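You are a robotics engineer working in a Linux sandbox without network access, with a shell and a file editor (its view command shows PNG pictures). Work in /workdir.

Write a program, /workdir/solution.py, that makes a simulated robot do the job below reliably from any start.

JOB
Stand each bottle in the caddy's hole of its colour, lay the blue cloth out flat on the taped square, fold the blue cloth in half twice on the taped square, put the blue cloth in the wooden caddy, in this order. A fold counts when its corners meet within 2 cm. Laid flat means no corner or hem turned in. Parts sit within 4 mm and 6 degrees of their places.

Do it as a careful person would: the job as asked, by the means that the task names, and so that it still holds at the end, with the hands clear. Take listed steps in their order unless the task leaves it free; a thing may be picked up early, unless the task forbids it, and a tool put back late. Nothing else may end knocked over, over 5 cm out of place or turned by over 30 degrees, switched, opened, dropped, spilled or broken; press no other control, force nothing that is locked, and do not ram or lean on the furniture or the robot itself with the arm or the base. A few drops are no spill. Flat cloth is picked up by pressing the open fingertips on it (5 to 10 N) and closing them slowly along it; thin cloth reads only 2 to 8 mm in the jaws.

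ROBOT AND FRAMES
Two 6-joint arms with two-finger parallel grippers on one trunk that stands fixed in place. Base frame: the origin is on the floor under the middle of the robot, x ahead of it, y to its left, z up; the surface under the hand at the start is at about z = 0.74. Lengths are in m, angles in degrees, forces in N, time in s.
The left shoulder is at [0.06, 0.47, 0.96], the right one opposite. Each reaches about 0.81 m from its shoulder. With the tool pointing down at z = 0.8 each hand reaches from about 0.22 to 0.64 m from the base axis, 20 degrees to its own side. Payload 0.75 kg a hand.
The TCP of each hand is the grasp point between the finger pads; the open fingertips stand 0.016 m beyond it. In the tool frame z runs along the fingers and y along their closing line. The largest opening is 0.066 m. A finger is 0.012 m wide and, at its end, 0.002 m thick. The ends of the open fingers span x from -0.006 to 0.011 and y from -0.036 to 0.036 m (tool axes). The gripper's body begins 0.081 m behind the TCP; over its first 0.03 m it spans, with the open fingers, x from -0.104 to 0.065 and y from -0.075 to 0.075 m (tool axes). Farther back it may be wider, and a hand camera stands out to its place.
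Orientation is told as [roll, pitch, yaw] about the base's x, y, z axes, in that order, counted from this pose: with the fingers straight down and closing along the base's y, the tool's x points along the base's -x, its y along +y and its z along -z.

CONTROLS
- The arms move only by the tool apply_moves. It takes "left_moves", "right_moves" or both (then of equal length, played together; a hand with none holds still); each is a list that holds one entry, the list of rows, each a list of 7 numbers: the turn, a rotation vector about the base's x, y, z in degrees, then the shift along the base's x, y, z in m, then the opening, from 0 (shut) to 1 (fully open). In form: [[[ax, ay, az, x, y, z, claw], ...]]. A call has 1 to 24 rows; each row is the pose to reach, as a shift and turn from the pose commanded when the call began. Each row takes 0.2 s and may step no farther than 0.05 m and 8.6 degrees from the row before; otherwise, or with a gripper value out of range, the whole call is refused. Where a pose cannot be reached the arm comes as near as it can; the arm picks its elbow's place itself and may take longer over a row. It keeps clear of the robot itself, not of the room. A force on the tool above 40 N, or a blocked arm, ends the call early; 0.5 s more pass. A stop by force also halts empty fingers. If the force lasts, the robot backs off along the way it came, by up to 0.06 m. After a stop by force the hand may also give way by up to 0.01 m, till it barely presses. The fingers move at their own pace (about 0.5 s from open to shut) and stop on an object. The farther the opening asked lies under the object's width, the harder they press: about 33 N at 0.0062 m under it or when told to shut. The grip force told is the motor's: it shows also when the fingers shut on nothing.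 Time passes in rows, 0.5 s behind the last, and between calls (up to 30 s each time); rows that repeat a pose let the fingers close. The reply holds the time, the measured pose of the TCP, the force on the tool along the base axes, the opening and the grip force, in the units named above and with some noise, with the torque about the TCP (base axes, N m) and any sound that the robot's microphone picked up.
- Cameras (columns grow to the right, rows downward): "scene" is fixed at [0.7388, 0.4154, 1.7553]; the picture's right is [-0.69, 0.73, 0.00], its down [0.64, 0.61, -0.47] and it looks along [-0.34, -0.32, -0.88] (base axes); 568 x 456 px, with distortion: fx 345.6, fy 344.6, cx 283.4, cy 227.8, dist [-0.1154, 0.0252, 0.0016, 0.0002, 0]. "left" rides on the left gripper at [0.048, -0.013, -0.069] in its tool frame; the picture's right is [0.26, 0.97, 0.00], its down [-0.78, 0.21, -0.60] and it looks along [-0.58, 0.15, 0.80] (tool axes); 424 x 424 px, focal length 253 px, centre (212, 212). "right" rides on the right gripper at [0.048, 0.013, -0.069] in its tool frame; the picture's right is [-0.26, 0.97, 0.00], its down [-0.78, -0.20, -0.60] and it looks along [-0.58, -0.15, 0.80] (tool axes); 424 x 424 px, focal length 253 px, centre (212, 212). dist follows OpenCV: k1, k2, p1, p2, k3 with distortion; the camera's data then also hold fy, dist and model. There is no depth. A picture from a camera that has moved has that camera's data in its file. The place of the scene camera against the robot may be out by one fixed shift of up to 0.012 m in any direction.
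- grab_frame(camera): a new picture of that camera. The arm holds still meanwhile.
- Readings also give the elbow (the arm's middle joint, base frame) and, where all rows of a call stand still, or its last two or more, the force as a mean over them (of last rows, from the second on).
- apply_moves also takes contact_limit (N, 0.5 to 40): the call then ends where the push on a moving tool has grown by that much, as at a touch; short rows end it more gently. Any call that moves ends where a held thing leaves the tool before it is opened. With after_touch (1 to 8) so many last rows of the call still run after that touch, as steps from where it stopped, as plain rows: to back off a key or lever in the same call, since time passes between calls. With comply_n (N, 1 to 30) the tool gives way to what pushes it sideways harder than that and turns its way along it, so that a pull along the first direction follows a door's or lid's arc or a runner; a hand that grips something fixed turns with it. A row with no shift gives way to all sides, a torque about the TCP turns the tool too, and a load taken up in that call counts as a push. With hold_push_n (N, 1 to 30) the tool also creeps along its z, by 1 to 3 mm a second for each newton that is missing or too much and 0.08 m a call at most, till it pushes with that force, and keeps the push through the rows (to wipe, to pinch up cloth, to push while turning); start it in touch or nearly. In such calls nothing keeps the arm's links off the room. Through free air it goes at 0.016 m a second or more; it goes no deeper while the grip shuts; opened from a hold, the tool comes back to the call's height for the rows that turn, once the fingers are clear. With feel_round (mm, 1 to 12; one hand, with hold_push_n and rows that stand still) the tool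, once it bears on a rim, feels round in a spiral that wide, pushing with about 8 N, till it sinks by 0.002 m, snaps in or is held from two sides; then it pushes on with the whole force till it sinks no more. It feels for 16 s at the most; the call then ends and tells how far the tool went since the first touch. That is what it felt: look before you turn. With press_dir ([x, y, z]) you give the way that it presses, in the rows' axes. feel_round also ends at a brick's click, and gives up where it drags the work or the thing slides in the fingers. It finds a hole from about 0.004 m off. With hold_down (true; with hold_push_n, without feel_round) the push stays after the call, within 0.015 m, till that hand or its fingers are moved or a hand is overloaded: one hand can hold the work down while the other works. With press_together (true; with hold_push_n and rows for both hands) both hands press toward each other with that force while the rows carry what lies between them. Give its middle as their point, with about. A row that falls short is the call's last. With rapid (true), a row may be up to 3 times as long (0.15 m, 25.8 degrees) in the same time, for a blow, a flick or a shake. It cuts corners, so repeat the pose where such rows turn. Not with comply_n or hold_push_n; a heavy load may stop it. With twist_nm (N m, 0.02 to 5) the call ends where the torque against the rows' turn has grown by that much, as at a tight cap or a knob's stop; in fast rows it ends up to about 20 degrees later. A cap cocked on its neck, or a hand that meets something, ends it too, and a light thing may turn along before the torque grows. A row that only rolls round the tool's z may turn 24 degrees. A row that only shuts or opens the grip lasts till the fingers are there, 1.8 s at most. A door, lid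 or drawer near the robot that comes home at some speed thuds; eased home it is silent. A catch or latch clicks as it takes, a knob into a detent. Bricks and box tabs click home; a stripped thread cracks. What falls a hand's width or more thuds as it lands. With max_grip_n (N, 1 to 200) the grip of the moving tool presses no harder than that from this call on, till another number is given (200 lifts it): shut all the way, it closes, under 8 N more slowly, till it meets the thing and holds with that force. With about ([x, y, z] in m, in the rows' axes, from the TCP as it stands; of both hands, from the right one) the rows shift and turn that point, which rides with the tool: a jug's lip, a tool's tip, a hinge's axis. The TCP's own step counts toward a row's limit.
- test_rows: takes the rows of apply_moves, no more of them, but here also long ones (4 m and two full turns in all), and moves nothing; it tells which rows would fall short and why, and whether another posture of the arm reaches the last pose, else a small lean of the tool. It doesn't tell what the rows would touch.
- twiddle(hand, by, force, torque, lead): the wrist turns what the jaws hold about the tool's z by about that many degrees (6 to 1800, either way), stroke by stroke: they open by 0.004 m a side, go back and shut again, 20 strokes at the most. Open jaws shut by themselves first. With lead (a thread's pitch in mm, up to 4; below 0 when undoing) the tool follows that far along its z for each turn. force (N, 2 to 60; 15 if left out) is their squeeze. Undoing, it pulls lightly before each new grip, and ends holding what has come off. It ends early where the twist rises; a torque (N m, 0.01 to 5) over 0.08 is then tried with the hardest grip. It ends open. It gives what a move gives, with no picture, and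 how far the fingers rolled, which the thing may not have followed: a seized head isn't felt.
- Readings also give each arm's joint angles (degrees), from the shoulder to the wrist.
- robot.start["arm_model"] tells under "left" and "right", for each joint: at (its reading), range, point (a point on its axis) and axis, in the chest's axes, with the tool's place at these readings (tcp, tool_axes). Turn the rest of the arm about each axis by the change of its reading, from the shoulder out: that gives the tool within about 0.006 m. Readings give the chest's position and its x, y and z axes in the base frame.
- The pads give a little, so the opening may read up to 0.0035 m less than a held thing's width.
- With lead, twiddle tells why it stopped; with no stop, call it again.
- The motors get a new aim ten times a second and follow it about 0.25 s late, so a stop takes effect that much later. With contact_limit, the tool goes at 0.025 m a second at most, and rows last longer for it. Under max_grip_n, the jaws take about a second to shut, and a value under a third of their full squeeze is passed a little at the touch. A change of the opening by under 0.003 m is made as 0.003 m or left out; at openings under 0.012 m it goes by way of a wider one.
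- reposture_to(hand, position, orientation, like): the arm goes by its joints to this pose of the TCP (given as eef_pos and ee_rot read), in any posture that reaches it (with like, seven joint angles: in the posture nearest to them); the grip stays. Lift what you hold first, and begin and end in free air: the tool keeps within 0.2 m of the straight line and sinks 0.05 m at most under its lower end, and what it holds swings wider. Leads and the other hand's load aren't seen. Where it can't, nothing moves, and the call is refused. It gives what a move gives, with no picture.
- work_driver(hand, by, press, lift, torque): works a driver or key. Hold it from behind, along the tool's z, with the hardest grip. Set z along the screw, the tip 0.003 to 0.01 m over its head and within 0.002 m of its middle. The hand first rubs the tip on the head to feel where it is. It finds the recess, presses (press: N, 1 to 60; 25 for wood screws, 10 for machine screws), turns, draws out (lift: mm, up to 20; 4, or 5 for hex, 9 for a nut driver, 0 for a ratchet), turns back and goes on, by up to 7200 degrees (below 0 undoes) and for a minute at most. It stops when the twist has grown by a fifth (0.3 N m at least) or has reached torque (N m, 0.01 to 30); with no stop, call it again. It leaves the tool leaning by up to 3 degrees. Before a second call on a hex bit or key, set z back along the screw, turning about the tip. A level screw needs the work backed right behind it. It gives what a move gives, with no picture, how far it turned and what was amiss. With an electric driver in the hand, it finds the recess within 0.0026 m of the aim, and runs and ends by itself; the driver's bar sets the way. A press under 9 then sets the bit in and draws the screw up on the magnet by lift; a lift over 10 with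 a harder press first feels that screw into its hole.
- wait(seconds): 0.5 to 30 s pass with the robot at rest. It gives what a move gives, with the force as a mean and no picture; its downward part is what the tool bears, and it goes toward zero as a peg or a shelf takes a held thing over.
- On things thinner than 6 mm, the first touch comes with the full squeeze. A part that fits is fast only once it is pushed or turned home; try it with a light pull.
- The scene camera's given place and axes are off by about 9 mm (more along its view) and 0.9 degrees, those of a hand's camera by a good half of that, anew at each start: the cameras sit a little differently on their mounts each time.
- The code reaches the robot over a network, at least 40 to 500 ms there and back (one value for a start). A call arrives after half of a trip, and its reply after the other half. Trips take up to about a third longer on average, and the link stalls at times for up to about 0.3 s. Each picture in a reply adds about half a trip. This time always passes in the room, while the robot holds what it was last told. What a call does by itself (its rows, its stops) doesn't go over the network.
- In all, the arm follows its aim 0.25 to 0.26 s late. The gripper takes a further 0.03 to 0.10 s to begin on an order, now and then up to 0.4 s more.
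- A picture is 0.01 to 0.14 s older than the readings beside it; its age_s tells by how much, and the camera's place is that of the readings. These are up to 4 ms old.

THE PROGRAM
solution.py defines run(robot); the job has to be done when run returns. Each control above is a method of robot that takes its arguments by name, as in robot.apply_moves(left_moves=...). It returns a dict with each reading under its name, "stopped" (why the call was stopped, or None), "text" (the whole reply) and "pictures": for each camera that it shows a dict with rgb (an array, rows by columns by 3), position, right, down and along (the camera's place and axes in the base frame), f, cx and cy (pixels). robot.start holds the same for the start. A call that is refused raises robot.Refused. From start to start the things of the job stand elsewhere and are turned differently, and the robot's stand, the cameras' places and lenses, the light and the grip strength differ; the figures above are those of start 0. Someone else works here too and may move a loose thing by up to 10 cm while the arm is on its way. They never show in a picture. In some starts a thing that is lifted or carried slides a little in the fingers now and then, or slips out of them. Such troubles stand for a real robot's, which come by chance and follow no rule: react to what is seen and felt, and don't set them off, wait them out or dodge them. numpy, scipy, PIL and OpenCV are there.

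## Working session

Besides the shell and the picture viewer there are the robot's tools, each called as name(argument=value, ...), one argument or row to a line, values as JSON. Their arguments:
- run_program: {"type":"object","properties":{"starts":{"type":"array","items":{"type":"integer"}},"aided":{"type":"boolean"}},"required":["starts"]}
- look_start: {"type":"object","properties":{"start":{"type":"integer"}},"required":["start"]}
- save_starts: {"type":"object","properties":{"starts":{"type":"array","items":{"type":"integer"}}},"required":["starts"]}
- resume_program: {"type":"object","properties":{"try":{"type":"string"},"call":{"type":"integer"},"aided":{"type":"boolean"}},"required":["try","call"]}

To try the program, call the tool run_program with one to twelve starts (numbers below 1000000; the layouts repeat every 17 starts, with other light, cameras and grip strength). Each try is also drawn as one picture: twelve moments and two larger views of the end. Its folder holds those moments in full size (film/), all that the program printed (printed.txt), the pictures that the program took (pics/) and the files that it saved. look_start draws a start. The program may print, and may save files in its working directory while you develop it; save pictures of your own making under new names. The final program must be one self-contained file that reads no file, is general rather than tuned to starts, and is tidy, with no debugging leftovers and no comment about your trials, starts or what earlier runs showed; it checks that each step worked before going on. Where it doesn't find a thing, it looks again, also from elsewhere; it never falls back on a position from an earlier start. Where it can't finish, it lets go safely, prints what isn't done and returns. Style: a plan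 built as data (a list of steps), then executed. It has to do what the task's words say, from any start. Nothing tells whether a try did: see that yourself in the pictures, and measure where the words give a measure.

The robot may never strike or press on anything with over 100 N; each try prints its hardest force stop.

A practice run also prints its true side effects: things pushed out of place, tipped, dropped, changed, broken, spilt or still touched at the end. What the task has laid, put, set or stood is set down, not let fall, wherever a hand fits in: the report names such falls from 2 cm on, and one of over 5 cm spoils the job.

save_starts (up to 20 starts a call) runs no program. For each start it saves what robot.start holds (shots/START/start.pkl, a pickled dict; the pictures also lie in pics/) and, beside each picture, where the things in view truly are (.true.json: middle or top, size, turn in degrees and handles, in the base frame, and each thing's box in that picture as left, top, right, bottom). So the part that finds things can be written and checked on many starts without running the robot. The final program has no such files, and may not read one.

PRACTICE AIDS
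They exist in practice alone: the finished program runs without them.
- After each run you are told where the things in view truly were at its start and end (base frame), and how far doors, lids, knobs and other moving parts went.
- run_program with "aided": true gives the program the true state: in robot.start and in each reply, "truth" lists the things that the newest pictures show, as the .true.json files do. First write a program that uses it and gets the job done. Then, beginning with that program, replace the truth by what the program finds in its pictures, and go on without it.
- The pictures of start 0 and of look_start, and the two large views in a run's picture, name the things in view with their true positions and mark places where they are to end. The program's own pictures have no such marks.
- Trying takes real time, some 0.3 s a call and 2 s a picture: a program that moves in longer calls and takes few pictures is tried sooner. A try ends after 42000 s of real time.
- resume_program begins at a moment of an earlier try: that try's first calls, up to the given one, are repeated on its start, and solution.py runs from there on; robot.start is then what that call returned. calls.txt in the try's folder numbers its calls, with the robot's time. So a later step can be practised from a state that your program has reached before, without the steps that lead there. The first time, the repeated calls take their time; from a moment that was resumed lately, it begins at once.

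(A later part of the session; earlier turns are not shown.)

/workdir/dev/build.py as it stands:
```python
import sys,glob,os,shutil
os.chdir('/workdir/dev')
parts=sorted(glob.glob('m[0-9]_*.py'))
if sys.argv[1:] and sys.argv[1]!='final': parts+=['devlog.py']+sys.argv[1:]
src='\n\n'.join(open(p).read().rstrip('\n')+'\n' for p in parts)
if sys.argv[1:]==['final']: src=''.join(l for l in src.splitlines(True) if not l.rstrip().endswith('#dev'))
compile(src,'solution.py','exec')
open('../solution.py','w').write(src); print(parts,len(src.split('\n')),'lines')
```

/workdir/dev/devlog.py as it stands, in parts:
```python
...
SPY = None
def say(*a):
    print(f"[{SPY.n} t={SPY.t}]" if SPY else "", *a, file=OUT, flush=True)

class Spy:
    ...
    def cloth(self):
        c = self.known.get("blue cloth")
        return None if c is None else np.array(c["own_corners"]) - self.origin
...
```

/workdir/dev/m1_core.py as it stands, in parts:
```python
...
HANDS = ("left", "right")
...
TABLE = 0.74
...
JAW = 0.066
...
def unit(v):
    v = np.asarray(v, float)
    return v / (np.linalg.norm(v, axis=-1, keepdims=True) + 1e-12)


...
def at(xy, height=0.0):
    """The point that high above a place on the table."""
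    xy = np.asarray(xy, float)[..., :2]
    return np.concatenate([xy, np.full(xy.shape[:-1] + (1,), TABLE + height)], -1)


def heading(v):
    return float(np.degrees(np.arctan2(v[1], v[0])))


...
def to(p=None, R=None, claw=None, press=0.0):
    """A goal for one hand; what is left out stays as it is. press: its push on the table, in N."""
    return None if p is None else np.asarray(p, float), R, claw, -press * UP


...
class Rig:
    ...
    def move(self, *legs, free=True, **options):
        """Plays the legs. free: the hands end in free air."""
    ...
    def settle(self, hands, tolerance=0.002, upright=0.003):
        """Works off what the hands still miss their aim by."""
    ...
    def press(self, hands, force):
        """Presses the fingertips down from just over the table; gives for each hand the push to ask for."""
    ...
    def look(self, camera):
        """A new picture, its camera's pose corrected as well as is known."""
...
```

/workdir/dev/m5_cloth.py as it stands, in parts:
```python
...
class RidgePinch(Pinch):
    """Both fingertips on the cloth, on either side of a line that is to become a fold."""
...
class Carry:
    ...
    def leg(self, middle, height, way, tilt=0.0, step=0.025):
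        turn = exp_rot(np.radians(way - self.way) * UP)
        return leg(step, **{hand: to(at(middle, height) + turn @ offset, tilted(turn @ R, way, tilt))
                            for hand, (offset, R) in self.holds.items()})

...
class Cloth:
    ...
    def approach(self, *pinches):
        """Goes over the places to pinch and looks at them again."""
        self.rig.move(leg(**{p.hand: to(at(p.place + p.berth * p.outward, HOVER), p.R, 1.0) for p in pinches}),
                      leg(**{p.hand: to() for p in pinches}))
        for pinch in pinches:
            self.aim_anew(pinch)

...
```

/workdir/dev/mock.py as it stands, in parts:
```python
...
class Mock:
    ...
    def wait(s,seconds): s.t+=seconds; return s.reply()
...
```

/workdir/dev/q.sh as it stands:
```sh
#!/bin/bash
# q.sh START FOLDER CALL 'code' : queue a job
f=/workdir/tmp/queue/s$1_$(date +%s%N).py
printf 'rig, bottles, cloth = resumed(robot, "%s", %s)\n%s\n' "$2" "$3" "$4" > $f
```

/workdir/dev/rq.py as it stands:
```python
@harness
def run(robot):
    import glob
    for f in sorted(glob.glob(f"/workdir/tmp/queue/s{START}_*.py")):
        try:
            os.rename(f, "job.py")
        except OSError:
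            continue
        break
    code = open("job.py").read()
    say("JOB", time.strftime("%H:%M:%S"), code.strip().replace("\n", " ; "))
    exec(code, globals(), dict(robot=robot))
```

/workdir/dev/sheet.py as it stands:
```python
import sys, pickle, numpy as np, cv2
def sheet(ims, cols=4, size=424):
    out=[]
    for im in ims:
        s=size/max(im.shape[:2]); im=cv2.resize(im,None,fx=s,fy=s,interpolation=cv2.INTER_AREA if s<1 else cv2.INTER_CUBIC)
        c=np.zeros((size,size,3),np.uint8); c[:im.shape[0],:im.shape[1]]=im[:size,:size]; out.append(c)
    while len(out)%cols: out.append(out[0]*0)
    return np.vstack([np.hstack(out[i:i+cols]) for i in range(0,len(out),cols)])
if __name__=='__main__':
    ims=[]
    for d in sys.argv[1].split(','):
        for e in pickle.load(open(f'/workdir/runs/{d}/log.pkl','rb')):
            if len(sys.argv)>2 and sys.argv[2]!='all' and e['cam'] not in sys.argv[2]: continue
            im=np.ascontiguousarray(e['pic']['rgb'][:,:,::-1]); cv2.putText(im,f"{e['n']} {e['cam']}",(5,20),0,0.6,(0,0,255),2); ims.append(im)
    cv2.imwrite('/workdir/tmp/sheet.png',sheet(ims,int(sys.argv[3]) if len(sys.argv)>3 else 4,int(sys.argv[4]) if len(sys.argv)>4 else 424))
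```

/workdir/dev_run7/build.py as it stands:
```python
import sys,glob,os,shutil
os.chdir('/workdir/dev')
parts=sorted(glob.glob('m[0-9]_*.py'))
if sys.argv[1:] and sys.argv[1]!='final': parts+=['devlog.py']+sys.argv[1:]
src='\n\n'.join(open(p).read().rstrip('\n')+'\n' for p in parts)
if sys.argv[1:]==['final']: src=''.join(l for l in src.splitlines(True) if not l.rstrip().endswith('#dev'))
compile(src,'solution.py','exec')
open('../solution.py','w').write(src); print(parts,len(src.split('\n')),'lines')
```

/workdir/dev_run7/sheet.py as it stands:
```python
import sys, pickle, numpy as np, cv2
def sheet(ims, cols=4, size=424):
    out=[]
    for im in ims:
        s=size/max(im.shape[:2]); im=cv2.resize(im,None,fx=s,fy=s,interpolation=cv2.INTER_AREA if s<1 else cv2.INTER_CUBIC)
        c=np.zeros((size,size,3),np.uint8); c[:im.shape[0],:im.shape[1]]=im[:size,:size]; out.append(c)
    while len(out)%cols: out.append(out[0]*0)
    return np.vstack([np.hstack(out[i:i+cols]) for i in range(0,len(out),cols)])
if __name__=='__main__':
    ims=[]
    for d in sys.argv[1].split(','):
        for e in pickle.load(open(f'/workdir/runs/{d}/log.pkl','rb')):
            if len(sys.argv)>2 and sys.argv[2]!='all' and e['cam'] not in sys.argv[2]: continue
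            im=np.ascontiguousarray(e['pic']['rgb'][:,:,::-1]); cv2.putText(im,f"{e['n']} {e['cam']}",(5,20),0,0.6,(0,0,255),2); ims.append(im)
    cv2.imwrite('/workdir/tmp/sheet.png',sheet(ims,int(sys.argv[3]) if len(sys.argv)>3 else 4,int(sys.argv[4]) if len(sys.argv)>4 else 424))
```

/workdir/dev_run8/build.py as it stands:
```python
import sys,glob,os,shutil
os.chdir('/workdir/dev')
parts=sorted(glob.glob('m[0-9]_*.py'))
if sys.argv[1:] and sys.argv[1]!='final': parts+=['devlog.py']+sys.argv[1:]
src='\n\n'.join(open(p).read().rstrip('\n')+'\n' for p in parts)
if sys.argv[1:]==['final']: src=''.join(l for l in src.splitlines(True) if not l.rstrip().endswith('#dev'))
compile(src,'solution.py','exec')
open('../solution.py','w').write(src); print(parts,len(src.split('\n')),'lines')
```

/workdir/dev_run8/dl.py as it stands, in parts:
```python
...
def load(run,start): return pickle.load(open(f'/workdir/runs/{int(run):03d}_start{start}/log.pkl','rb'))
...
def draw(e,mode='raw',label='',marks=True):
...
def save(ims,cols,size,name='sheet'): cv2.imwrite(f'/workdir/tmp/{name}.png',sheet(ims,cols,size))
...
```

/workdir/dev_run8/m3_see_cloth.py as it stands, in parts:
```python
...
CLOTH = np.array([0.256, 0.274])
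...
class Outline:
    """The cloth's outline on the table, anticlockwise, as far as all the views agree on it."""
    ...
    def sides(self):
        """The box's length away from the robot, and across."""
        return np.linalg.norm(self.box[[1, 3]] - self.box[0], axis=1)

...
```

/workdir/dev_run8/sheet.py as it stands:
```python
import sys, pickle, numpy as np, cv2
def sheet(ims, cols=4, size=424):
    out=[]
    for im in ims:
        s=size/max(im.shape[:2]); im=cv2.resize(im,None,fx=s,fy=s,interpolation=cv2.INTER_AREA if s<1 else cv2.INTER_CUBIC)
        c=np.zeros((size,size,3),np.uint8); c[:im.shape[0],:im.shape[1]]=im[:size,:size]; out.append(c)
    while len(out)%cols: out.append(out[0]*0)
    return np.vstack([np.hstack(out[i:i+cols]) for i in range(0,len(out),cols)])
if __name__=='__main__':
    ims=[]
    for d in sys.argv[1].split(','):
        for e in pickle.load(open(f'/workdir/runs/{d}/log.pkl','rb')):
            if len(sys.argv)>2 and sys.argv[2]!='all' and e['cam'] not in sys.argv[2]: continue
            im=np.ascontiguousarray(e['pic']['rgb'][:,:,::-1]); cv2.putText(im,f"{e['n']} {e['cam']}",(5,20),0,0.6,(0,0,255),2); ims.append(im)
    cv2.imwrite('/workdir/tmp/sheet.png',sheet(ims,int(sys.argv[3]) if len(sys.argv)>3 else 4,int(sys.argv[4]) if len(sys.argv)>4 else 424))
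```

```bash
cd /workdir; python3 - <<'E'
import pickle,numpy as np
for s in (12,15):
    c=pickle.load(open(f'runs/008_start{s}/calls.pkl','rb'))['calls']
    n=0
    for i,(name,k,r) in enumerate(c):
        hs=[h for h in ('left','right') if h+'_moves' in k and k[h+'_moves'][0][-1][6]==0 and k[h+'_moves'][0][0][6]>0]
        if hs and i>100:
            n+=1
            if n>7: break
            for h in hs:
                seq=[]
                t0=c[i-1][2].get('t') or 0
                for j in range(i-1,i+5):
                    nm,kk,rr=c[j]
                    if h+'_opening' in rr:
                        seq.append(f"{rr['t']-t0:.1f}s {rr[h+'_opening']*1000:.1f}/{rr[h+'_grip_force']:.0f}{'!' if rr['stopped'] else ''}")
                print(s,i+1,h[0],k.get('max_grip_n'),[round(x[6]*66) for x in k[h+'_moves'][0]],' | '.join(seq))
c=pickle.load(open(f'runs/026_start25/calls.pkl','rb'))['calls']
print(c[207][2]['text'])
print(c[207][1])
E
```

```text
12 121 l 200 [55, 44, 33, 22, 11, 0, 0, 0] 156.0s 3.7/34 | 157.2s 3.7/33 | 162.8s 3.7/33 | 165.0s 3.7/33
12 138 l 200 [46, 37, 28, 18, 9, 0, 0, 0] 189.6s 2.5/9 | 190.8s 2.5/10 | 195.0s 2.2/9 | 197.2s 2.2/9
12 160 l 200 [40, 32, 24, 16, 8, 0, 0, 0] 225.2s 2.2/11 | 226.4s 2.2/10 | 230.1s 2.2/10
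12 160 r 200 [40, 32, 24, 16, 8, 0, 0, 0] 225.2s 6.2/3 | 226.4s 1.9/32 | 230.1s 1.9/32
12 204 l 200 [33, 27, 20, 13, 7, 0, 0, 0] 278.6s 2.8/8 | 280.2s 2.5/8 | 283.1s 2.5/8
12 204 r 200 [33, 27, 20, 13, 7, 0, 0, 0] 278.6s 4.7/5 | 280.2s 1.2/33 | 283.1s 1.2/33
12 229 l 200 [33, 27, 20, 13, 7, 0, 0, 0] 304.8s 3.7/30! | 306.2s 1.5/33 | 307.4s 1.5/33 | 310.1s 1.5/33
12 250 l 200 [46, 37, 28, 18, 9, 0, 0, 0] 332.8s 1.9/33 | 334.0s 1.9/33 | 339.6s 1.9/34 | 342.8s 1.9/33
12 263 r 200 [46, 37, 28, 18, 9, 0, 0, 0] 360.4s 3.1/12 | 361.6s 2.8/11 | 365.6s 2.8/11 | 366.6s 2.8/12
15 121 l 200 [55, 44, 33, 22, 11, 0, 0, 0] 180.7s 6.0/14 | 182.0s 4.7/33 | 188.1s 4.5/33 | 191.0s 4.5/33
15 137 r 200 [46, 37, 28, 18, 9, 0, 0, 0] 216.3s 2.2/17 | 217.6s 2.2/18 | 223.6s 2.2/17 | 226.7s 2.2/17
15 150 l 200 [46, 37, 28, 18, 9, 0, 0, 0] 242.6s 8.3/32 | 244.0s 2.2/12 | 248.2s 2.2/11 | 249.5s 2.2/12
15 178 l 200 [40, 32, 24, 16, 8, 0, 0, 0] 281.8s 8.0/0! | 283.3s 2.0/33 | 284.9s 2.0/33
15 178 r 200 [40, 32, 24, 16, 8, 0, 0, 0] 281.8s 8.5/0! | 283.3s 2.0/33 | 284.9s 2.0/33
15 199 r 200 [46, 37, 28, 18, 9, 0, 0, 0] 330.0s 2.0/7 | 331.3s 2.0/7 | 337.4s 2.0/6 | 340.5s 2.0/6
15 213 l 200 [46, 37, 28, 18, 9, 0, 0, 0] 357.2s 2.0/22 | 358.5s 2.0/21 | 362.9s 2.0/22 | 364.0s 2.0/21
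15 243 l 200 [40, 32, 24, 16, 8, 0, 0, 0] 409.7s 8.5/0! | 411.2s 1.8/18 | 412.6s 1.8/17
15 243 r 200 [40, 32, 24, 16, 8, 0, 0, 0] 409.7s 8.3/0! | 411.2s 2.0/19 | 412.6s 2.0/19
t: 304.4
left_eef_pos: [0.3346, 0.0768, 0.7538]
left_ee_rot: [0.8, -11.9, -91.3]
left_force: [1.1, -0.4, 13.1]
left_mean force: [0.43, -0.19, 12.51]
left_torque: [-0.01, -0.13, -0.05]
left_opening: 0.0078
left_grip_force: 5.9
left_joint angles: [52.2, 38.0, 0.0, 96.6, 11.6, 36.2, -47.9]
left_elbow: [0.2019, 0.287, 1.16]
right_eef_pos: [0.3497, -0.1485, 0.7592]
right_ee_rot: [-3.7, -16.7, 93.7]
right_force: [-3.0, -2.6, 10.0]
right_mean force: [-3.12, -2.35, 10.74]
right_torque: [0.03, -0.13, -0.1]
right_opening: 0.0078
right_grip_force: 11.0
right_joint angles: [43.3, 30.4, 0.0, 112.3, 24.3, 25.7, -70.9]
right_elbow: [0.208, -0.3312, 1.1889]
left joints allow a turn about the tool's z of: [120.0, -220.0]
right joints allow a turn about the tool's z of: [240.0, -100.0]
chest position: [-0.0002, -0.0, 0.9601]
chest axes: [[1.0, 0.0, 0.0003], [0.0, 1.0, 0.0], [-0.0003, 0.0, 1.0]]
{'left_moves': [[[0.0, 0.0, 0.0, 0.0, 0.0, 0.0, 0.5429292929292928], [0.0, 0.0, 0.0, 0.0, 0.0, 0.0, 0.43434343434343425], [0.0, 0.0, 0.0, 0.0, 0.0, 0.0, 0.3257575757575757], [0.0, 0.0, 0.0, 0.0, 0.0, 0.0, 0.21717171717171713], [0.0, 0.0, 0.0, 0.0, 0.0, 0.0, 0.10858585858585856], [0.0, 0.0, 0.0, 0.0, 0.0, 0.0, 0.0], [0.0, 0.0, 0.0, 0.0, 0.0, 0.0, 0.0], [0.0, 0.0, 0.0, 0.0, 0.0, 0.0, 0.0]]], 'right_moves': [[[0.0, 0.0, 0.0, 0.0, 0.0, 0.0, 0.5429292929292928], [0.0, 0.0, 0.0, 0.0, 0.0, 0.0, 0.43434343434343425], [0.0, 0.0, 0.0, 0.0, 0.0, 0.0, 0.3257575757575757], [0.0, 0.0, 0.0, 0.0, 0.0, 0.0, 0.21717171717171713], [0.0, 0.0, 0.0, 0.0, 0.0, 0.0, 0.10858585858585856], [0.0, 0.0, 0.0, 0.0, 0.0, 0.0, 0.0], [0.0, 0.0, 0.0, 0.0, 0.0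, 0.0, 0.0], [0.0, 0.0, 0.0, 0.0, 0.0, 0.0, 0.0]]], 'max_grip_n': 200}
```

```bash
cd /workdir; python3 dev/t50.py 026 | cut -c1-200 | sed -n '119,200p'; cat dev/o.sh
```

```text
== 026_start32 ["'tip_bite': 0.022", "'fold': 'Q'"]
   [125  -> 0.25
   [144 F l8.6 -> 0.25
   [177 O l2.4 T0.259 r4.0 !left -> 0.38
   [215 O l2.4 T0.32 r7.2 -> 0.7
   [241 SA b23 s1 l11.6 r2.4 -> 0.72
   [267 SA b15 s-1 l2.4 r1.7 -> 0.99 [[256,276],1,[7,3,15,3]] z [ 3  3 17  1]
   [293 SC b15 s-1 l3.6 r1.2 -> 0.99 [[253,276],5,[5,11,7,8]] z [1 1 1 1]
   [317 F1 l3.9 r4.4 -> 0.53 [[129,278],-21,[8,7,4,6]] [6 7]
   [334 F2 7.0 l2.3 r6.1 !miss -> 0.52 [[130,275],-24,[9,6,6,7]] [265 274   5   9 268 277]
   [354 F2 10.0 l3.2 r3.7 -> 0.27 [[144,130],3,[6,10,8,4]] [15  6  3 13 15  4]
   STOW r5.8 -> END [11  8  6  7 10  4]
== 026_start33 ["'tip_bite': 0.022", "'fold': 'P'"]
   [106  -> 0.28
   [125 F l7.9 -> 0.28
   [153 O l5.6 T0.23 r0.0 !miss -> 0.47
   [167 SB b19 s-1 l1.8 r0.0 !miss -> 0.47
   [182 SB b23 s-1 l8.6 r0.0 !miss -> 0.48
   [199 SA b19 s-1 l1.6 r0.0 !miss -> 0.47
   [215 SA b19 s-1 l1.6 r0.0 !miss -> 0.47
   [252 O l1.6 T0.354 r2.0 -> 0.98 [[257,276],6,[4,39,6,5]] z [6 1 6 1]
   [269 SB b15 s-1 l0.9 r0.0 !miss -> 0.97 [[255,274],5,[3,35,3,7]] z [4 1 6 5]
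   [296 SA b23 s-1 l3.2 r8.6 -> 1.0 [[258,276],-2,[18,5,10,5]] z [19  2 13  1]
   [321 SC b15 s1 l1.6 r1.8 -> 1.0 [[256,278],-2,[14,5,9,4]] z [14  3  7  1]
   [340 F1 l2.3 r2.3 -> 0.53 [[127,278],-59,[6,3,5,6]] [ 9 10]
   [362 F2 7.0 l7.9 r2.3 -> 0.34 [[188,179],-1,[52,3,54,33]] [  9 150 153 141 145  15]
   [411 O r3.2 T0.239 l1.4 T0.31 r2.9 -> 0.65
== 026_start34 ["'tip_bite': 0.028", "'fold': 'P'"]
   [107  -> 0.31
   [129 F l4.3 -> 0.33
   [143 O r0.0 !miss -> 0.42
   [181 O l1.8 T0.304 r1.6 -> 0.47
   [206 SB b23 s-1 l2.4 r2.7 -> 0.96 [[254,274],-2,[15,1,15,6]] z [5 9 8 1]
   [232 SC b19 s-1 l7.5 r1.1 -> 0.88 [[225,276],3,[2,6,6,13]] z [ 4 15 20 12]
   [256 SC b15 s-1 l1.9 r2.2 -> 0.99 [[253,277],-1,[8,4,9,7]] z [ 8  6  1 11]
   [279 F1 l2.4 r2.6 -> 0.51 [[125,279],-57,[13,11,8,3]] [ 7 17]
   [293 F2 7.0 l2.2 r2.1 !miss -> 0.5 [[127,269],-60,[7,6,7,4]] [260 271   5  12 259 270]
   [311 F2 10.0 l2.1 r1.9 !miss -> 0.5 [[128,271],-61,[7,6,7,8]] [253 271   5  19 255 273]
   [326 F2 5.0 l2.6 r2.1 !miss -> 0.5 [[127,268],-62,[5,5,9,6]] [242 262   7  21 247 268]
   [350 F2 7.0 l1.9 r2.2 -> 0.29 [[178,145],0,[36,12,40,31]] [50 72 97 78 98 29]
   [385 O r8.2 T0.255 l1.8 -> 0.51
   [416 SC b23 s-1 l5.8 r8.2 -> 0.99 [[273,254],2,[7,9,3,4]] z [4 5 7 4]
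   [435 F1 l2.6 r2.6 -> 0.52 [[137,255],-59,[13,6,3,5]] [ 8 14]
== 026_start35 ["'tip_bite': 0.028", "'fold': 'Q'"]
#!/bin/bash
# o.sh folder [grep -v pattern]
grep -v "${2:-settle\|press}" /workdir/runs/$1/out.txt | sed -e 's/ t=[0-9.]*//; s/, /,/g; s/array//g; s/  */ /g; s/the commanded pose is now the measured one//; s/(the readings are from after the stop)//; s/lay the cloth flat on the square//' | grep -v "\['stop" | cut -c1-220
```

```bash
cd /workdir; dev/o.sh 026_start26 | awk '/FOLD 1/{f=1} f' | head -14; cat dev/t40.py; python3 - <<'E'
import pickle
L=pickle.load(open('runs/026_start26/log.pkl','rb'))
print([(e['n'],e['cam'][0],e['tag']) for e in L if 255<=e['n']<=282])
E
```

```text
[256] FOLD 1 Q
[258] edge shift left [-0.001]
[259] edge shift right [0.001]
[267] shut left lean 16 op 1.8 off [ 0. -0.7] slid [-2.7 -2.4] F [ 1.9 -2.8 9.3]
[267] shut right lean 16 op 2.5 off [1.8 1.5] slid [0.8 0.8] F [-2.1 -1.6 11.1]
[269] hold left op 1.8 corners at [263,262,123,117]
[270] hold right op 2.3 corners at [116,122,263,253]
[272] hang [[-227,-146,27],[-243,-156,37],[-254,98,18],[-216,87,36]] [21,246,233,255,244,43]
[274] set [[-153,-102,1],[-165,-123,2],[-87,120,1],[-2,6,1]] [24,232,186,255,208,142] tilt [[-18.0,-17.0],[-16.0,24.0]]
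[280] SURVEY open 0.52 [[-148,-96,1],[-159,-117,2],[-84,127,1],[-1,9,1]] area 0.49 [[154,255],-18,[8,19,18,5]]
[280] DONE fold the cloth in half
[280] FOLD 2 [-0.122 0.008] [ 0.024 -0.041] -18 7.0
[282] edge shift left [-0.]
[283] edge shift right [-0.018]
from dl import *
# t40.py run:start:n,n ... cols size  -> raw pictures
ims=[]
for a in sys.argv[1:-2]:
    r,s,ns=a.split(':'); L=load(r,s)
    for n in ns.split(','):
        for e in L:
            if str(e['n'])==n or e['tag']==n:
                im=draw(e,'raw',f'{r}/{s}'); ims.append(cv2.resize(im,None,fx=2,fy=2,interpolation=cv2.INTER_CUBIC))
save(ims,int(sys.argv[-2]),int(sys.argv[-1]))
[(255, 'l', 'surveyl'), (256, 'r', 'surveyr'), (258, 'l', 'hover'), (259, 'r', 'hover'), (269, 'l', 'up'), (270, 'r', 'up'), (272, 's', 'hang'), (276, 'l', 'off'), (277, 'r', 'off'), (279, 'l', 'surveyl'), (280, 'r', 'surveyr'), (282, 'l', 'hover')]
```

```bash
cd /workdir/dev; python3 t40.py 026:26:255,269,270,276,279,280 3 480
```

```text
(no output)
```

View /workdir/tmp/sheet.png

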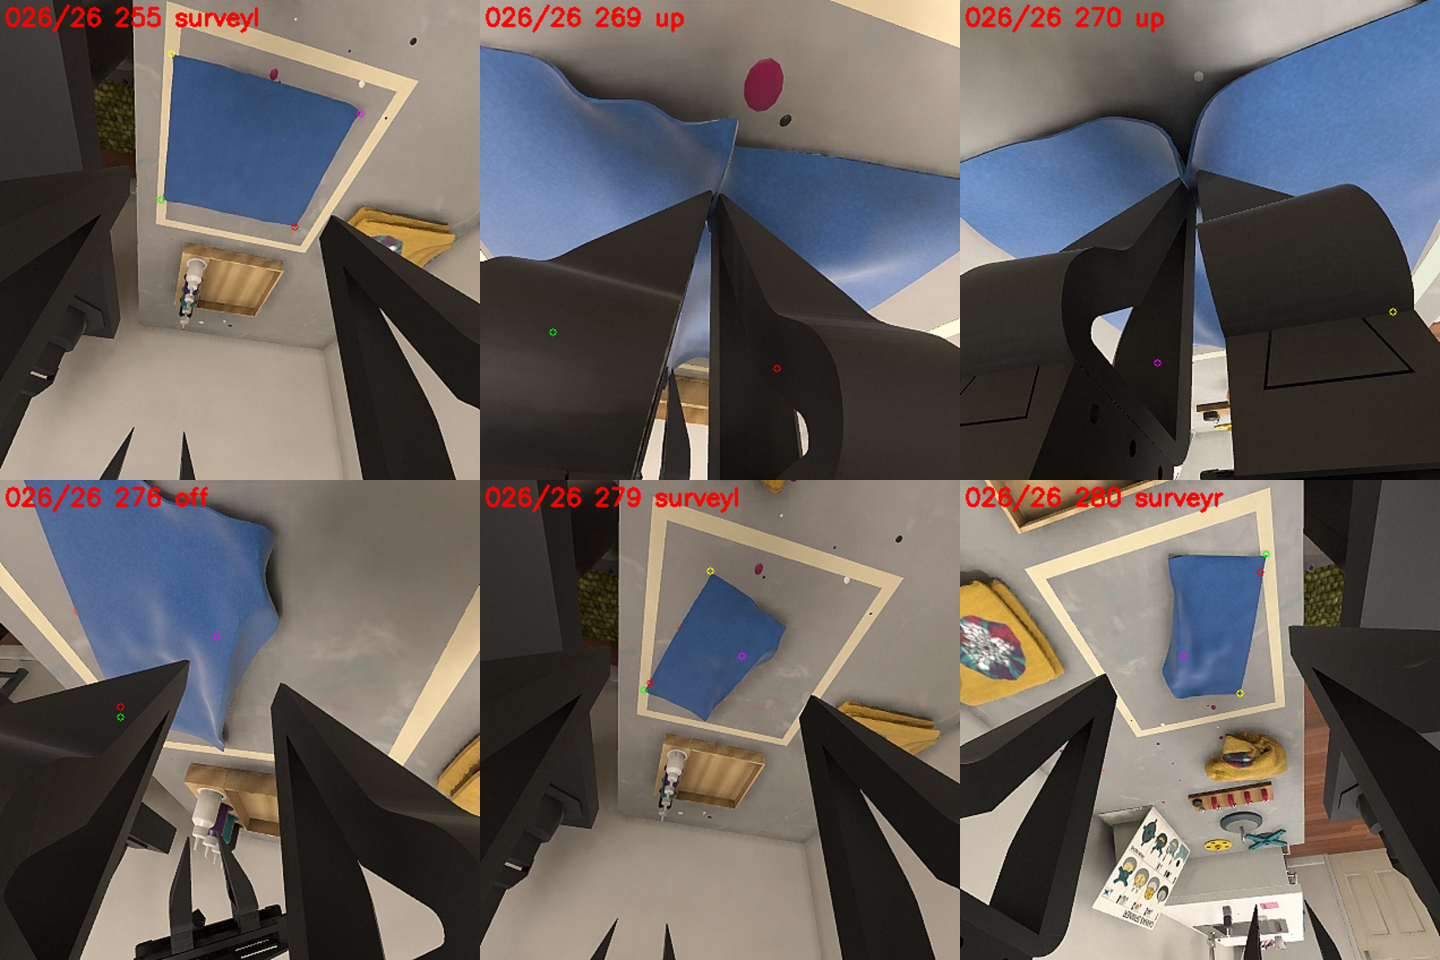

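```bash
cd /workdir/dev; cat > r10.py <<'E'
def grip_state(rig, tag):
    r = SPY.last
    say("   ", tag, "t", r["t"], [f"{r[h + '_opening'] * 1000:.1f}/{r[h + '_grip_force']:.0f}" for h in HANDS])

def ridge_pair(cloth, leans=(16, 16)):
    outline = cloth.outline()
    near_right, far_right, far_left, near_left = outline.box
    left, right = (near_left + far_left) / 2, (near_right + far_right) / 2
    across = unit(left - right)
    return (RidgePinch(cloth.arms["left"], left, across, heading(-across), leans[0], 1),
            RidgePinch(cloth.arms["right"], right, -across, heading(across), leans[1], 1))

def closure_test(rig, cloth, schemes):
    pinches = ridge_pair(cloth)
    cloth.approach(*pinches)
    hands = HANDS
    def at_height(height):
        return {p.hand: to(at(p.place, 0.001 + height), p.R, p.opening / JAW) for p in pinches}
    rig.move(leg(0.03, **at_height(0.02)), leg(0.01, **at_height(0.007)))
    rig.settle(hands, 0.0015)
    rig.move(leg(**at_height(0.0)), free=False)
    push = rig.press(hands, 7.0)
    for scheme in schemes:
        grip_state(rig, str(scheme))
        for widths, options in scheme:
            with suppress(Stopped):
                rig.move(*(leg(**{h: to(claw=w / 66, press=push[h]) for h in hands}) for w in widths), free=False, **options)
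            grip_state(rig, "after")
        for _ in range(2):
            SPY.wait(seconds=0.5); grip_state(rig, "wait")
        [rig.look(h, "shut") for h in hands]
        with suppress(Stopped):
            rig.move(leg(rows=5, **{p.hand: to(claw=p.opening / JAW, press=push[p.hand]) for p in pinches}), leg(**{h: to(press=push[h]) for h in hands}), free=False)
E
mkdir -p ../tmp/queue; rm -f ../tmp/queue/*; python3 build.py r10.py rq.py; ./q.sh 32 026_start32 293 'closure_test(rig, cloth, [
 [([32,26,19,13,7,0,0,0], {})],
 [([32,26,19,13], {}), ([0,0], {})],
 [([0,0], {})],
 [([32,26,19,13,7,0,0,0], dict(max_grip_n=200))],
 [([0,0], dict(max_grip_n=30))],
 [([0,0], dict(max_grip_n=20))],
 [([32,26,19,13,0,0], dict(max_grip_n=30))]])'
```

```text
['m1_core.py', 'm2_see_bottles.py', 'm3_see_cloth.py', 'm4_bottles.py', 'm5_cloth.py', 'm6_plan.py', 'devlog.py', 'r10.py', 'rq.py'] 2071 lines
```

resume_program(
  try="026_start32",
  call=293,
  aided=true,
)

```text
start 32: the program ran to its end; ended at 531 s after 56 calls; force stops 0; side effects: kit towel is still touched; picture: runs/027_start32/film.png
truly, at the start (base frame, m): white squeeze bottle middle [0.272, -0.4, 0.794], turned -113.0 degrees; violet squeeze bottle middle [0.293, -0.238, 0.794], turned -23.0 degrees; teal squeeze bottle middle [0.356, -0.541, 0.794], turned 86.0 degrees; black squeeze bottle middle [0.291, -0.303, 0.794], turned 178.0 degrees; blue cloth middle [0.6, 0.326, 0.761], its own corners [[0.62, 0.335, 0.741], [0.66, 0.24, 0.766], [0.644, 0.33, 0.785], [0.509, 0.393, 0.741]], 25% lying open; taped square top [0.432, 0.0, 0.74], turned -90.0 degrees; wooden caddy top [0.475, -0.35, 0.745], turned -90.0 degrees; wooden caddy middle [0.447, -0.35, 0.756], turned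 -90.0 degrees; yellow t-shirt middle [0.367, 0.338, 0.762], its own corners (two of the hem, then the upper outer ends) [[0.344, 0.389, 0.743], [0.373, 0.334, 0.742], [0.305, 0.306, 0.741], [0.482, 0.382, 0.741]], the middle of its top edge [0.402, 0.293, 0.742], 22% lying open
truly, at the end (base frame, m): white squeeze bottle middle [0.367, -0.267, 0.799], turned -68.0 degrees; violet squeeze bottle middle [0.367, -0.323, 0.799], turned 98.0 degrees; black squeeze bottle middle [0.367, -0.434, 0.799], turned -171.0 degrees; blue cloth middle [0.435, -0.01, 0.742], its own corners [[0.331, -0.161, 0.741], [0.303, 0.107, 0.741], [0.532, 0.143, 0.741], [0.572, -0.125, 0.741]], 96% lying open; taped square top [0.432, 0.0, 0.74], turned -90.0 degrees; wooden caddy top [0.476, -0.35, 0.745], turned -90.0 degrees; wooden caddy middle [0.447, -0.35, 0.756], turned -90.0 degrees; yellow t-shirt middle [0.367, 0.338, 0.762], its own corners (two of the hem, then the upper outer ends) [[0.344, 0.389, 0.743], [0.373, 0.334, 0.742], [0.305, 0.306, 0.741], [0.482, 0.382, 0.741]], the middle of its top edge [0.402, 0.293, 0.742], 22% lying open; folded yellow t-shirt middle [0.753, -0.11, 0.75], turned -91.0 degrees; folded yellow t-shirt middle [0.755, -0.113, 0.771], turned -89.0 degrees; canvas post middle [0.442, 0.506, 0.766], turned 180.0 degrees; canvas post middle [0.392, 0.506, 0.766], turned 180.0 degrees; canvas post middle [0.492, 0.506, 0.766], turned 180.0 degrees; canvas post middle [0.342, 0.506, 0.766], turned 180.0 degrees; hand knob middle [0.544, 0.506, 0.76], turned -180.0 degrees; parts board middle [0.442, 0.53, 0.746], turned -90.0 degrees
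```

```bash
cd /workdir; dev/o.sh 027_start32 | tail -48 | cut -c1-150
```

```text
[0] JOB 08:55:55 rig,bottles,cloth = resumed(robot,"026_start32",293) ; closure_test(rig,cloth,[ ; [([32,26,19,13,7,0,0,0],{})],; [([32,26,19,13],{}),
[4] SURVEY open 0.99 [[-111,-164,1],[-131,111,1],[112,138,1],[142,-130,1]] area 0.96 [[254,276],5,[5,12,7,9]]
[6] edge shift left [-0.001]
[7] edge shift right [-0.003]
[13] [([32,26,19,13,7,0,0,0],{})] t 450.5 ['39.5/0','39.2/0']
[14] after t 458.9 ['3.6/5','2.3/33']
[15] wait t 460.0 ['3.6/6','2.3/33']
[16] wait t 461.1 ['3.6/5','2.3/33']
[19] [([32,26,19,13],{}),([0,0],{})] t 463.8 ['38.1/0','38.5/0']
[20] after t 466.4 ['12.2/0','12.8/0']
[21] after t 472.1 ['3.8/4','4.8/4']
[22] wait t 473.2 ['3.8/4','4.8/4']
[23] wait t 474.3 ['3.8/4','4.8/4']
[26] [([0,0],{})] t 477.2 ['37.8/0','38.9/0']
[27] after t 483.0 ['2.8/9','2.7/11']
[28] wait t 484.1 ['2.8/10','2.7/11']
[29] wait t 485.2 ['2.8/9','2.7/11']
[32] [([32,26,19,13,7,0,0,0],{'max_grip_n': 200})] t 487.5 ['37.4/0','38.2/0']
[33] after t 495.7 ['2.4/33','2.3/32']
[34] wait t 496.8 ['2.4/32','2.3/33']
[35] wait t 497.9 ['2.4/32','2.3/33']
[38] [([0,0],{'max_grip_n': 30})] t 500.8 ['38.2/0','38.3/0']
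[39] after t 506.5 ['2.8/9','2.6/11']
[40] wait t 507.6 ['2.8/10','2.6/12']
[41] wait t 508.7 ['2.8/10','2.6/11']
[44] [([0,0],{'max_grip_n': 20})] t 510.8 ['37.7/0','38.9/0']
[45] after t 513.7 ['2.5/22','2.5/20']
[46] wait t 514.8 ['2.5/21','2.5/20']
[47] wait t 515.9 ['2.5/21','2.5/20']
[50] [([32,26,19,13,0,0],{'max_grip_n': 30})] t 518.4 ['38.2/0','38.5/0']
[51] after t 526.0 ['3.4/5','2.3/33']
[52] wait t 527.1 ['3.4/4','2.3/33']
[53] wait t 528.1 ['3.4/4','2.3/33']
[56] real seconds 961
```

```bash
cd /workdir/dev; cat dl.py | head -60; cat > t52.py <<'E'
from dl import *
import glob
for f in sorted(glob.glob(f'/workdir/runs/{sys.argv[1]}_start*')):
    s=f.split('start')[-1]; L=load(sys.argv[1],s)
    for a,b in zip(L,L[1:]):
        if a['tag']=='surveyl':
            c=b['truth'].get('blue cloth')
            if not c or c['lies_open']<0.85: continue
            o=Outline([mkview(a),mkview(b)])
            C=np.array(c['own_corners'])-b['origin']-[0,0,TABLE]
            k=[np.argmin(np.linalg.norm(C[:,:2]-q,axis=1)) for q in o.box]
            print(s,b['n'],c['lies_open'],np.round(o.sides*1000).astype(int),'fill %.3f'%(o.area/o.sides.prod()),'area %.3f'%(o.area/CLOTH.prod()),'ext',np.round(np.r_[o.points.min(0),o.points.max(0)]*1000).astype(int),'gaps',np.round(o.gaps*1000).astype(int),'true',np.round(np.linalg.norm(C[k,:2]-o.box,axis=1)*1000).astype(int),'z',np.round(C[k,2]*1000).astype(int))
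E
```

```text
"""offline helpers: load logged views, make sheets"""
import pickle,sys,glob,os
os.chdir('/workdir/dev')
for _p in sorted(glob.glob('m[0-9]_*.py')): exec(compile(open(_p).read(),_p,'exec'))
from sheet import sheet
def say(*a):
    if VERBOSE: print(*a)
VERBOSE=bool(os.environ.get('V'))
np.set_printoptions(suppress=True,linewidth=200,precision=4)
def load(run,start): return pickle.load(open(f'/workdir/runs/{int(run):03d}_start{start}/log.pkl','rb'))
def starts(run): return sorted(int(d.split('start')[-1]) for d in glob.glob(f'/workdir/runs/{int(run):03d}_start*'))
def view_of(e):
    v=View.__new__(View); v.__dict__.update(e['view']); v.rgb=cv2.imdecode(e['jpg'],1)
    v.log=np.log(cv2.GaussianBlur(v.rgb.astype(np.float32),(0,0),0.7)+4)
    v.clear=np.unpackbits(e['clear'])[:v.rgb.shape[0]*v.rgb.shape[1]].reshape(v.rgb.shape[:2]).astype(np.float32); return v
def corners(e):
    c=e['truth'].get('blue cloth'); return None if c is None else np.array(c['own_corners'])-e['origin']
def plan_image(v,half=0.26,cell=0.0013,centre=(0,0),h=0.003):
    g=np.arange(half,-half,-cell); P=at(np.stack(np.meshgrid(g+centre[0],g+centre[1],indexing='ij'),-1),h)
    return v.sample(v.rgb,P), (lambda p:(int((half+centre[1]-p[1])/cell),int((half+centre[0]-p[0])/cell)))
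def draw(e,mode='raw',label='',marks=True):
    v=view_of(e); c=corners(e)
    if mode=='plan':
        im,px=plan_image(v); pts=[] if c is None else [px(v.hit(v.project(p),0.003)) for p in c]
    else:
        im=v.rgb; pts=[] if c is None else [tuple(int(x) for x in np.clip(v.project(p),-999,999)) for p in c]
    im=np.ascontiguousarray(im[...,::-1])
    if marks:
        for i,p in enumerate(pts): cv2.circle(im,p,3,[(0,0,255),(0,255,0),(0,255,255),(255,0,255)][i],1)
    if mode=='raw' and e['cam']!='scene': im=np.ascontiguousarray(im[::-1,::-1]) if False else im
    if mode=='zoom' and c is not None:
        m=np.mean(pts,0).astype(int); r=90 if e['cam']=='scene' else 150
        im=cv2.resize(cv2.getRectSubPix(im,(2*r,2*r),(float(m[0]),float(m[1]))),(400,400),interpolation=cv2.INTER_CUBIC)
    cv2.putText(im,f"{label} {e['n']} {e['tag']}",(4,22),0,0.7,(0,0,255),2); return im
def draw_outline(es,label='',half=0.26,cell=0.0013,centre=(0,0),o=None):
    vs=[view_of(e) for e in es]; o=o or Outline(vs); im,px=plan_image(vs[0],half,cell,centre); im=np.ascontiguousarray(im[...,::-1])
    if len(vs)>1:
        im2=plan_image(vs[1],half,cell,centre)[0][...,::-1]; g=np.arange(half,-half,-cell); P=at(np.stack(np.meshgrid(g+centre[0],g+centre[1],indexing='ij'),-1))
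        bad=vs[0].sample(vs[0].clear,P)<0.99; im[bad]=im2[bad]
    if o.found:
        for p,t in zip(o.points[::2],o.true_edge[::2]): cv2.circle(im,px(p),0,(255,255,255) if t else (0,0,255))
        for v in o.vertices:
            cv2.line(im,px(v.place),px(v.place+0.015*v.outward),(0,255,255),1); cv2.putText(im,f"{v.angle:.0f}/{v.unlike_corner:.1f}",px(v.place+0.03*v.outward+[0,0.03]),0,0.42,(0,255,255),1)
    c=corners(es[0])
    if c is not None:
        for i,p in enumerate(c): cv2.circle(im,px(p),3,[(0,0,255),(0,255,0),(0,160,255),(255,0,255)][i],1)
    cv2.putText(im,f"{label} {es[0]['n']} {es[0]['tag']}",(4,18),0,0.6,(0,0,255),2); return im
def save(ims,cols,size,name='sheet'): cv2.imwrite(f'/workdir/tmp/{name}.png',sheet(ims,cols,size))
if __name__=='__main__':
    # dl.py RUN starts|all tag[:mode],tag[:mode] cols size
    run=sys.argv[1]; ss=starts(run) if sys.argv[2]=='all' else sys.argv[2].split(','); ims=[]
    for s in ss:
        L=load(run,s)
        for t in sys.argv[3].split(','):
            t,_,mode=t.partition(':'); es=[e for e in L if t=='all' or e['tag']==t or (t.endswith('*') and e['tag'].startswith(t[:-1]))]
            ims+=[draw(e,mode or 'raw',f's{s}') for e in es] or [np.zeros((9,9,3),np.uint8)]
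    save(ims,int(sys.argv[4]),int(sys.argv[5]))
```

```bash
cd /workdir/dev; sed -i 's/mkview/view_of/g' t52.py; python3 t52.py 26 | sed 's/  */ /g'
```

```text
(no output)
```

```bash
cd /workdir/dev; sed -i 's/{sys.argv\[1\]}_start/{int(sys.argv[1]):03d}_start/' t52.py; python3 t52.py 26 | sed 's/  */ /g'
```

```text
24 286 1.0 [251 278] fill 0.958 area 0.950 ext [-104 -128 147 152] gaps [ 7 3 17 7] true [ 4 5 14 5] z [1 3 1 6]
24 311 0.95 [252 277] fill 0.942 area 0.936 ext [-134 -133 119 142] gaps [ 8 2 20 8] true [ 4 3 18 5] z [1 3 2 6]
24 335 0.98 [256 277] fill 0.937 area 0.948 ext [-113 -134 146 159] gaps [ 8 4 20 7] true [ 4 1 16 4] z [1 2 3 5]
24 359 1.0 [256 276] fill 0.964 area 0.970 ext [-133 -152 123 132] gaps [ 2 14 4 11] true [ 1 15 2 8] z [ 6 11 1 13]
25 199 0.89 [270 257] fill 0.879 area 0.867 ext [ -99 -163 170 104] gaps [ 7 43 8 5] true [ 3 89 8 3] z [1 1 1 1]
25 226 0.99 [277 257] fill 0.977 area 0.991 ext [-170 -120 106 137] gaps [8 6 3 8] true [5 4 1 2] z [8 1 1 1]
25 378 1.0 [256 276] fill 0.967 area 0.973 ext [-148 -164 140 138] gaps [ 8 12 4 5] true [ 4 15 2 1] z [ 4 13 2 1]
26 212 0.91 [273 253] fill 0.895 area 0.882 ext [-122 -101 186 202] gaps [ 6 10 24 18] true [ 3 7 22 16] z [ 1 10 1 1]
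26 240 1.0 [276 257] fill 0.976 area 0.988 ext [-169 -118 111 141] gaps [2 3 5 8] true [1 1 3 5] z [ 2 2 11 2]
26 256 1.0 [274 257] fill 0.975 area 0.979 ext [-156 -116 118 141] gaps [2 5 9 7] true [3 2 8 5] z [ 2 3 12 2]
26 459 1.0 [256 276] fill 0.969 area 0.976 ext [-136 -160 145 137] gaps [ 9 12 5 5] true [ 7 16 0 3] z [ 9 13 1 2]
27 347 0.99 [257 276] fill 0.959 area 0.968 ext [-145 -159 129 133] gaps [ 6 14 2 5] true [ 2 12 1 2] z [1 1 6 1]
27 373 1.0 [258 277] fill 0.967 area 0.985 ext [-142 -147 118 129] gaps [ 5 10 7 6] true [2 9 3 1] z [1 1 1 1]
28 283 1.0 [276 256] fill 0.973 area 0.981 ext [-165 -142 120 124] gaps [5 5 5 8] true [0 3 2 2] z [2 5 6 1]
28 298 1.0 [278 255] fill 0.962 area 0.973 ext [-187 -140 102 124] gaps [14 4 5 4] true [11 2 3 1] z [9 3 6 1]
28 313 0.98 [276 255] fill 0.963 area 0.965 ext [-205 -140 87 124] gaps [16 4 5 3] true [14 1 2 2] z [12 3 6 1]
29 328 0.98 [273 255] fill 0.959 area 0.950 ext [-166 -122 127 164] gaps [12 3 15 8] true [11 3 10 5] z [10 1 1 4]
29 347 0.98 [272 256] fill 0.960 area 0.953 ext [-169 -132 130 151] gaps [13 11 15 6] true [13 6 11 3] z [12 1 1 4]
30 243 0.89 [258 242] fill 0.973 area 0.864 ext [-136 -137 134 119] gaps [3 5 3 6] true [34 30 1 3] z [ 4 21 1 1]
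30 272 0.88 [259 240] fill 0.966 area 0.855 ext [-142 -127 127 119] gaps [5 2 8 3] true [34 30 6 1] z [1 1 1 1]
30 291 0.88 [255 240] fill 0.971 area 0.848 ext [-156 -127 119 125] gaps [8 3 9 3] true [36 29 8 2] z [1 1 1 1]
30 320 0.99 [259 278] fill 0.966 area 0.989 ext [-140 -152 119 125] gaps [ 5 10 19 3] true [ 3 4 29 2] z [6 1 1 1]
30 337 0.99 [256 274] fill 0.952 area 0.953 ext [-156 -157 99 123] gaps [20 9 9 5] true [17 4 6 3] z [19 1 1 1]
30 353 0.99 [258 274] fill 0.951 area 0.958 ext [-174 -154 83 122] gaps [29 10 9 3] true [29 4 6 1] z [22 1 1 1]
30 380 0.86 [225 276] fill 0.954 area 0.843 ext [-114 -143 113 134] gaps [ 6 6 22 16] true [ 2 31 40 14] z [ 1 20 43 14]
31 160 0.87 [242 256] fill 0.951 area 0.840 ext [-121 -125 120 134] gaps [ 3 3 16 9] true [ 0 31 24 7] z [ 5 14 40 7]
31 175 0.86 [238 256] fill 0.946 area 0.820 ext [-120 -127 123 133] gaps [ 3 8 9 12] true [ 1 31 31 11] z [ 4 4 22 7]
31 194 0.87 [241 253] fill 0.958 area 0.832 ext [-132 -119 110 134] gaps [ 3 7 16 7] true [ 2 32 22 4] z [ 3 4 39 1]
31 213 0.85 [236 255] fill 0.969 area 0.831 ext [-161 -119 77 137] gaps [ 7 5 9 12] true [ 6 34 38 8] z [ 9 4 13 4]
31 227 0.86 [236 255] fill 0.975 area 0.839 ext [-164 -123 75 134] gaps [8 4 9 8] true [ 6 35 37 4] z [8 5 8 3]
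31 295 1.0 [275 257] fill 0.972 area 0.977 ext [-161 -147 129 128] gaps [ 7 10 10 5] true [2 6 9 2] z [1 1 9 2]
32 267 0.99 [256 276] fill 0.972 area 0.981 ext [-115 -141 146 136] gaps [ 7 3 15 3] true [ 5 3 20 1] z [ 3 3 17 1]
32 293 0.99 [253 276] fill 0.968 area 0.965 ext [-131 -160 137 134] gaps [ 5 11 7 8] true [3 9 4 6] z [1 1 1 1]
33 252 0.98 [257 276] fill 0.943 area 0.953 ext [-127 -169 143 124] gaps [ 4 39 6 5] true [ 2 64 2 1] z [6 1 6 1]
33 269 0.97 [255 274] fill 0.955 area 0.951 ext [-145 -170 125 122] gaps [ 3 35 3 7] true [ 2 59 1 5] z [4 1 6 5]
33 296 1.0 [258 276] fill 0.960 area 0.975 ext [-140 -129 126 154] gaps [18 5 10 5] true [13 2 10 2] z [19 2 13 1]
33 321 1.0 [256 278] fill 0.963 area 0.977 ext [-134 -131 127 151] gaps [14 5 9 4] true [11 2 8 1] z [14 3 7 1]
34 206 0.96 [254 274] fill 0.941 area 0.935 ext [-122 -131 131 150] gaps [15 1 15 6] true [15 4 17 1] z [5 9 8 1]
34 232 0.88 [225 276] fill 0.969 area 0.858 ext [-108 -160 125 124] gaps [ 2 6 6 13] true [ 3 34 22 12] z [ 4 15 20 12]
34 256 0.99 [253 277] fill 0.967 area 0.965 ext [-134 -131 120 148] gaps [8 4 9 7] true [5 2 8 5] z [ 8 6 1 11]
34 416 0.99 [273 254] fill 0.969 area 0.960 ext [-164 -140 112 118] gaps [7 9 3 4] true [2 8 1 2] z [4 5 7 4]
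```

```bash
cd /workdir; for s in 25 31 32; do dev/o.sh 026_start$s | awk '/STOW/{f=1} f' | head -8 | cut -c1-200; done; cd dev; python3 - <<'E'
from dl import *
ims=[]
for s in (25,31,32):
    L=load(26,s)
    i=[k for k,e in enumerate(L) if e['tag']=='hangr'][0]
    es=[e for e in L[i-3:i+4] if e['tag'] in('hover','up','hangr','end')]
    ims+=[draw(e,'raw',str(s)) for e in es]
save(ims,4,380)
E
```

```text
[418] STOW
[421] edge shift right [-0.004]
[426] STOPPED stopped in row 4 (right hand): the held thing left the tool; 
[427] shut right lean 16 op 5.9 off [1.1 0.5] slid [-2.5 0.7] F [-5.8 -5.9 7.4]
[429] hold right op 3.0 corners at [124,107,127,126]
[433] hang [[-12,-214,26],[23,-166,49],[21,-180,20],[0,-211,20]] [64,48,14,32,58,37]
[434] set [[-24,-291,6],[17,-303,24],[14,-278,10],[-8,-282,6]] [46,40,18,29,37,23] tilt [[16.0,29.0]]
[438] END [[-23,-291,7],[17,-304,23],[16,-279,10],[-7,-283,6]] [45,41,18,28,36,24] (([0.147,0.147]),([0.006,0.026,0.015,0.011]))
[337] STOW
[340] edge shift right [-0.002]
[344] shut right lean 16 op 6.8 off [1.8 0.5] slid [-0.8 0.8] F [ 0.3 -0.3 7.9]
[346] hold right op 1.9 corners at [125,138,135,125]
[350] hang [[-15,-183,31],[61,-106,2],[60,-110,1],[-13,-208,25]] [112,109,26,4,128,125]
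[351] set [[-26,-296,8],[-16,-207,19],[155,-210,17],[-22,-291,6]] [90,201,7,171,85,195] tilt [[16.0,29.0]]
[355] END [[-26,-296,8],[-16,-207,20],[155,-211,17],[-22,-291,6]] [90,200,7,171,85,195] (([0.142,0.236]),([0.014,0.057,0.05 ,0.03 ]))
[358] SURVEY open 0.43 [[-26,-296,8],[-16,-207,20],[155,-211,17],[-22,-291,6]] area 0.2 [[197,93],0,[4,8,10,13]]
[354] STOW
[357] edge shift right [-0.003]
[364] shut right lean 24 op 5.8 off [-0.4 0.7] slid [-1. 0.2] F [ 3.1 2.5 11.3]
[366] hold right op 3.8 corners at [132,119,129,132]
[370] hang [[111,-194,33],[93,-200,30],[102,-198,24],[103,-191,26]] [19,13,11,11,14,7]
[371] set [[112,-288,10],[103,-293,6],[105,-286,7],[108,-286,9]] [11,8,5,7,9,4] tilt [[24.0,27.0]]
[375] END [[112,-289,10],[103,-293,6],[105,-286,7],[108,-285,9]] [11,8,6,7,10,4] (([0.129,0.141]),([0.005,0.005,0.004,0.017]))
[375] DONE put the cloth in the caddy
```

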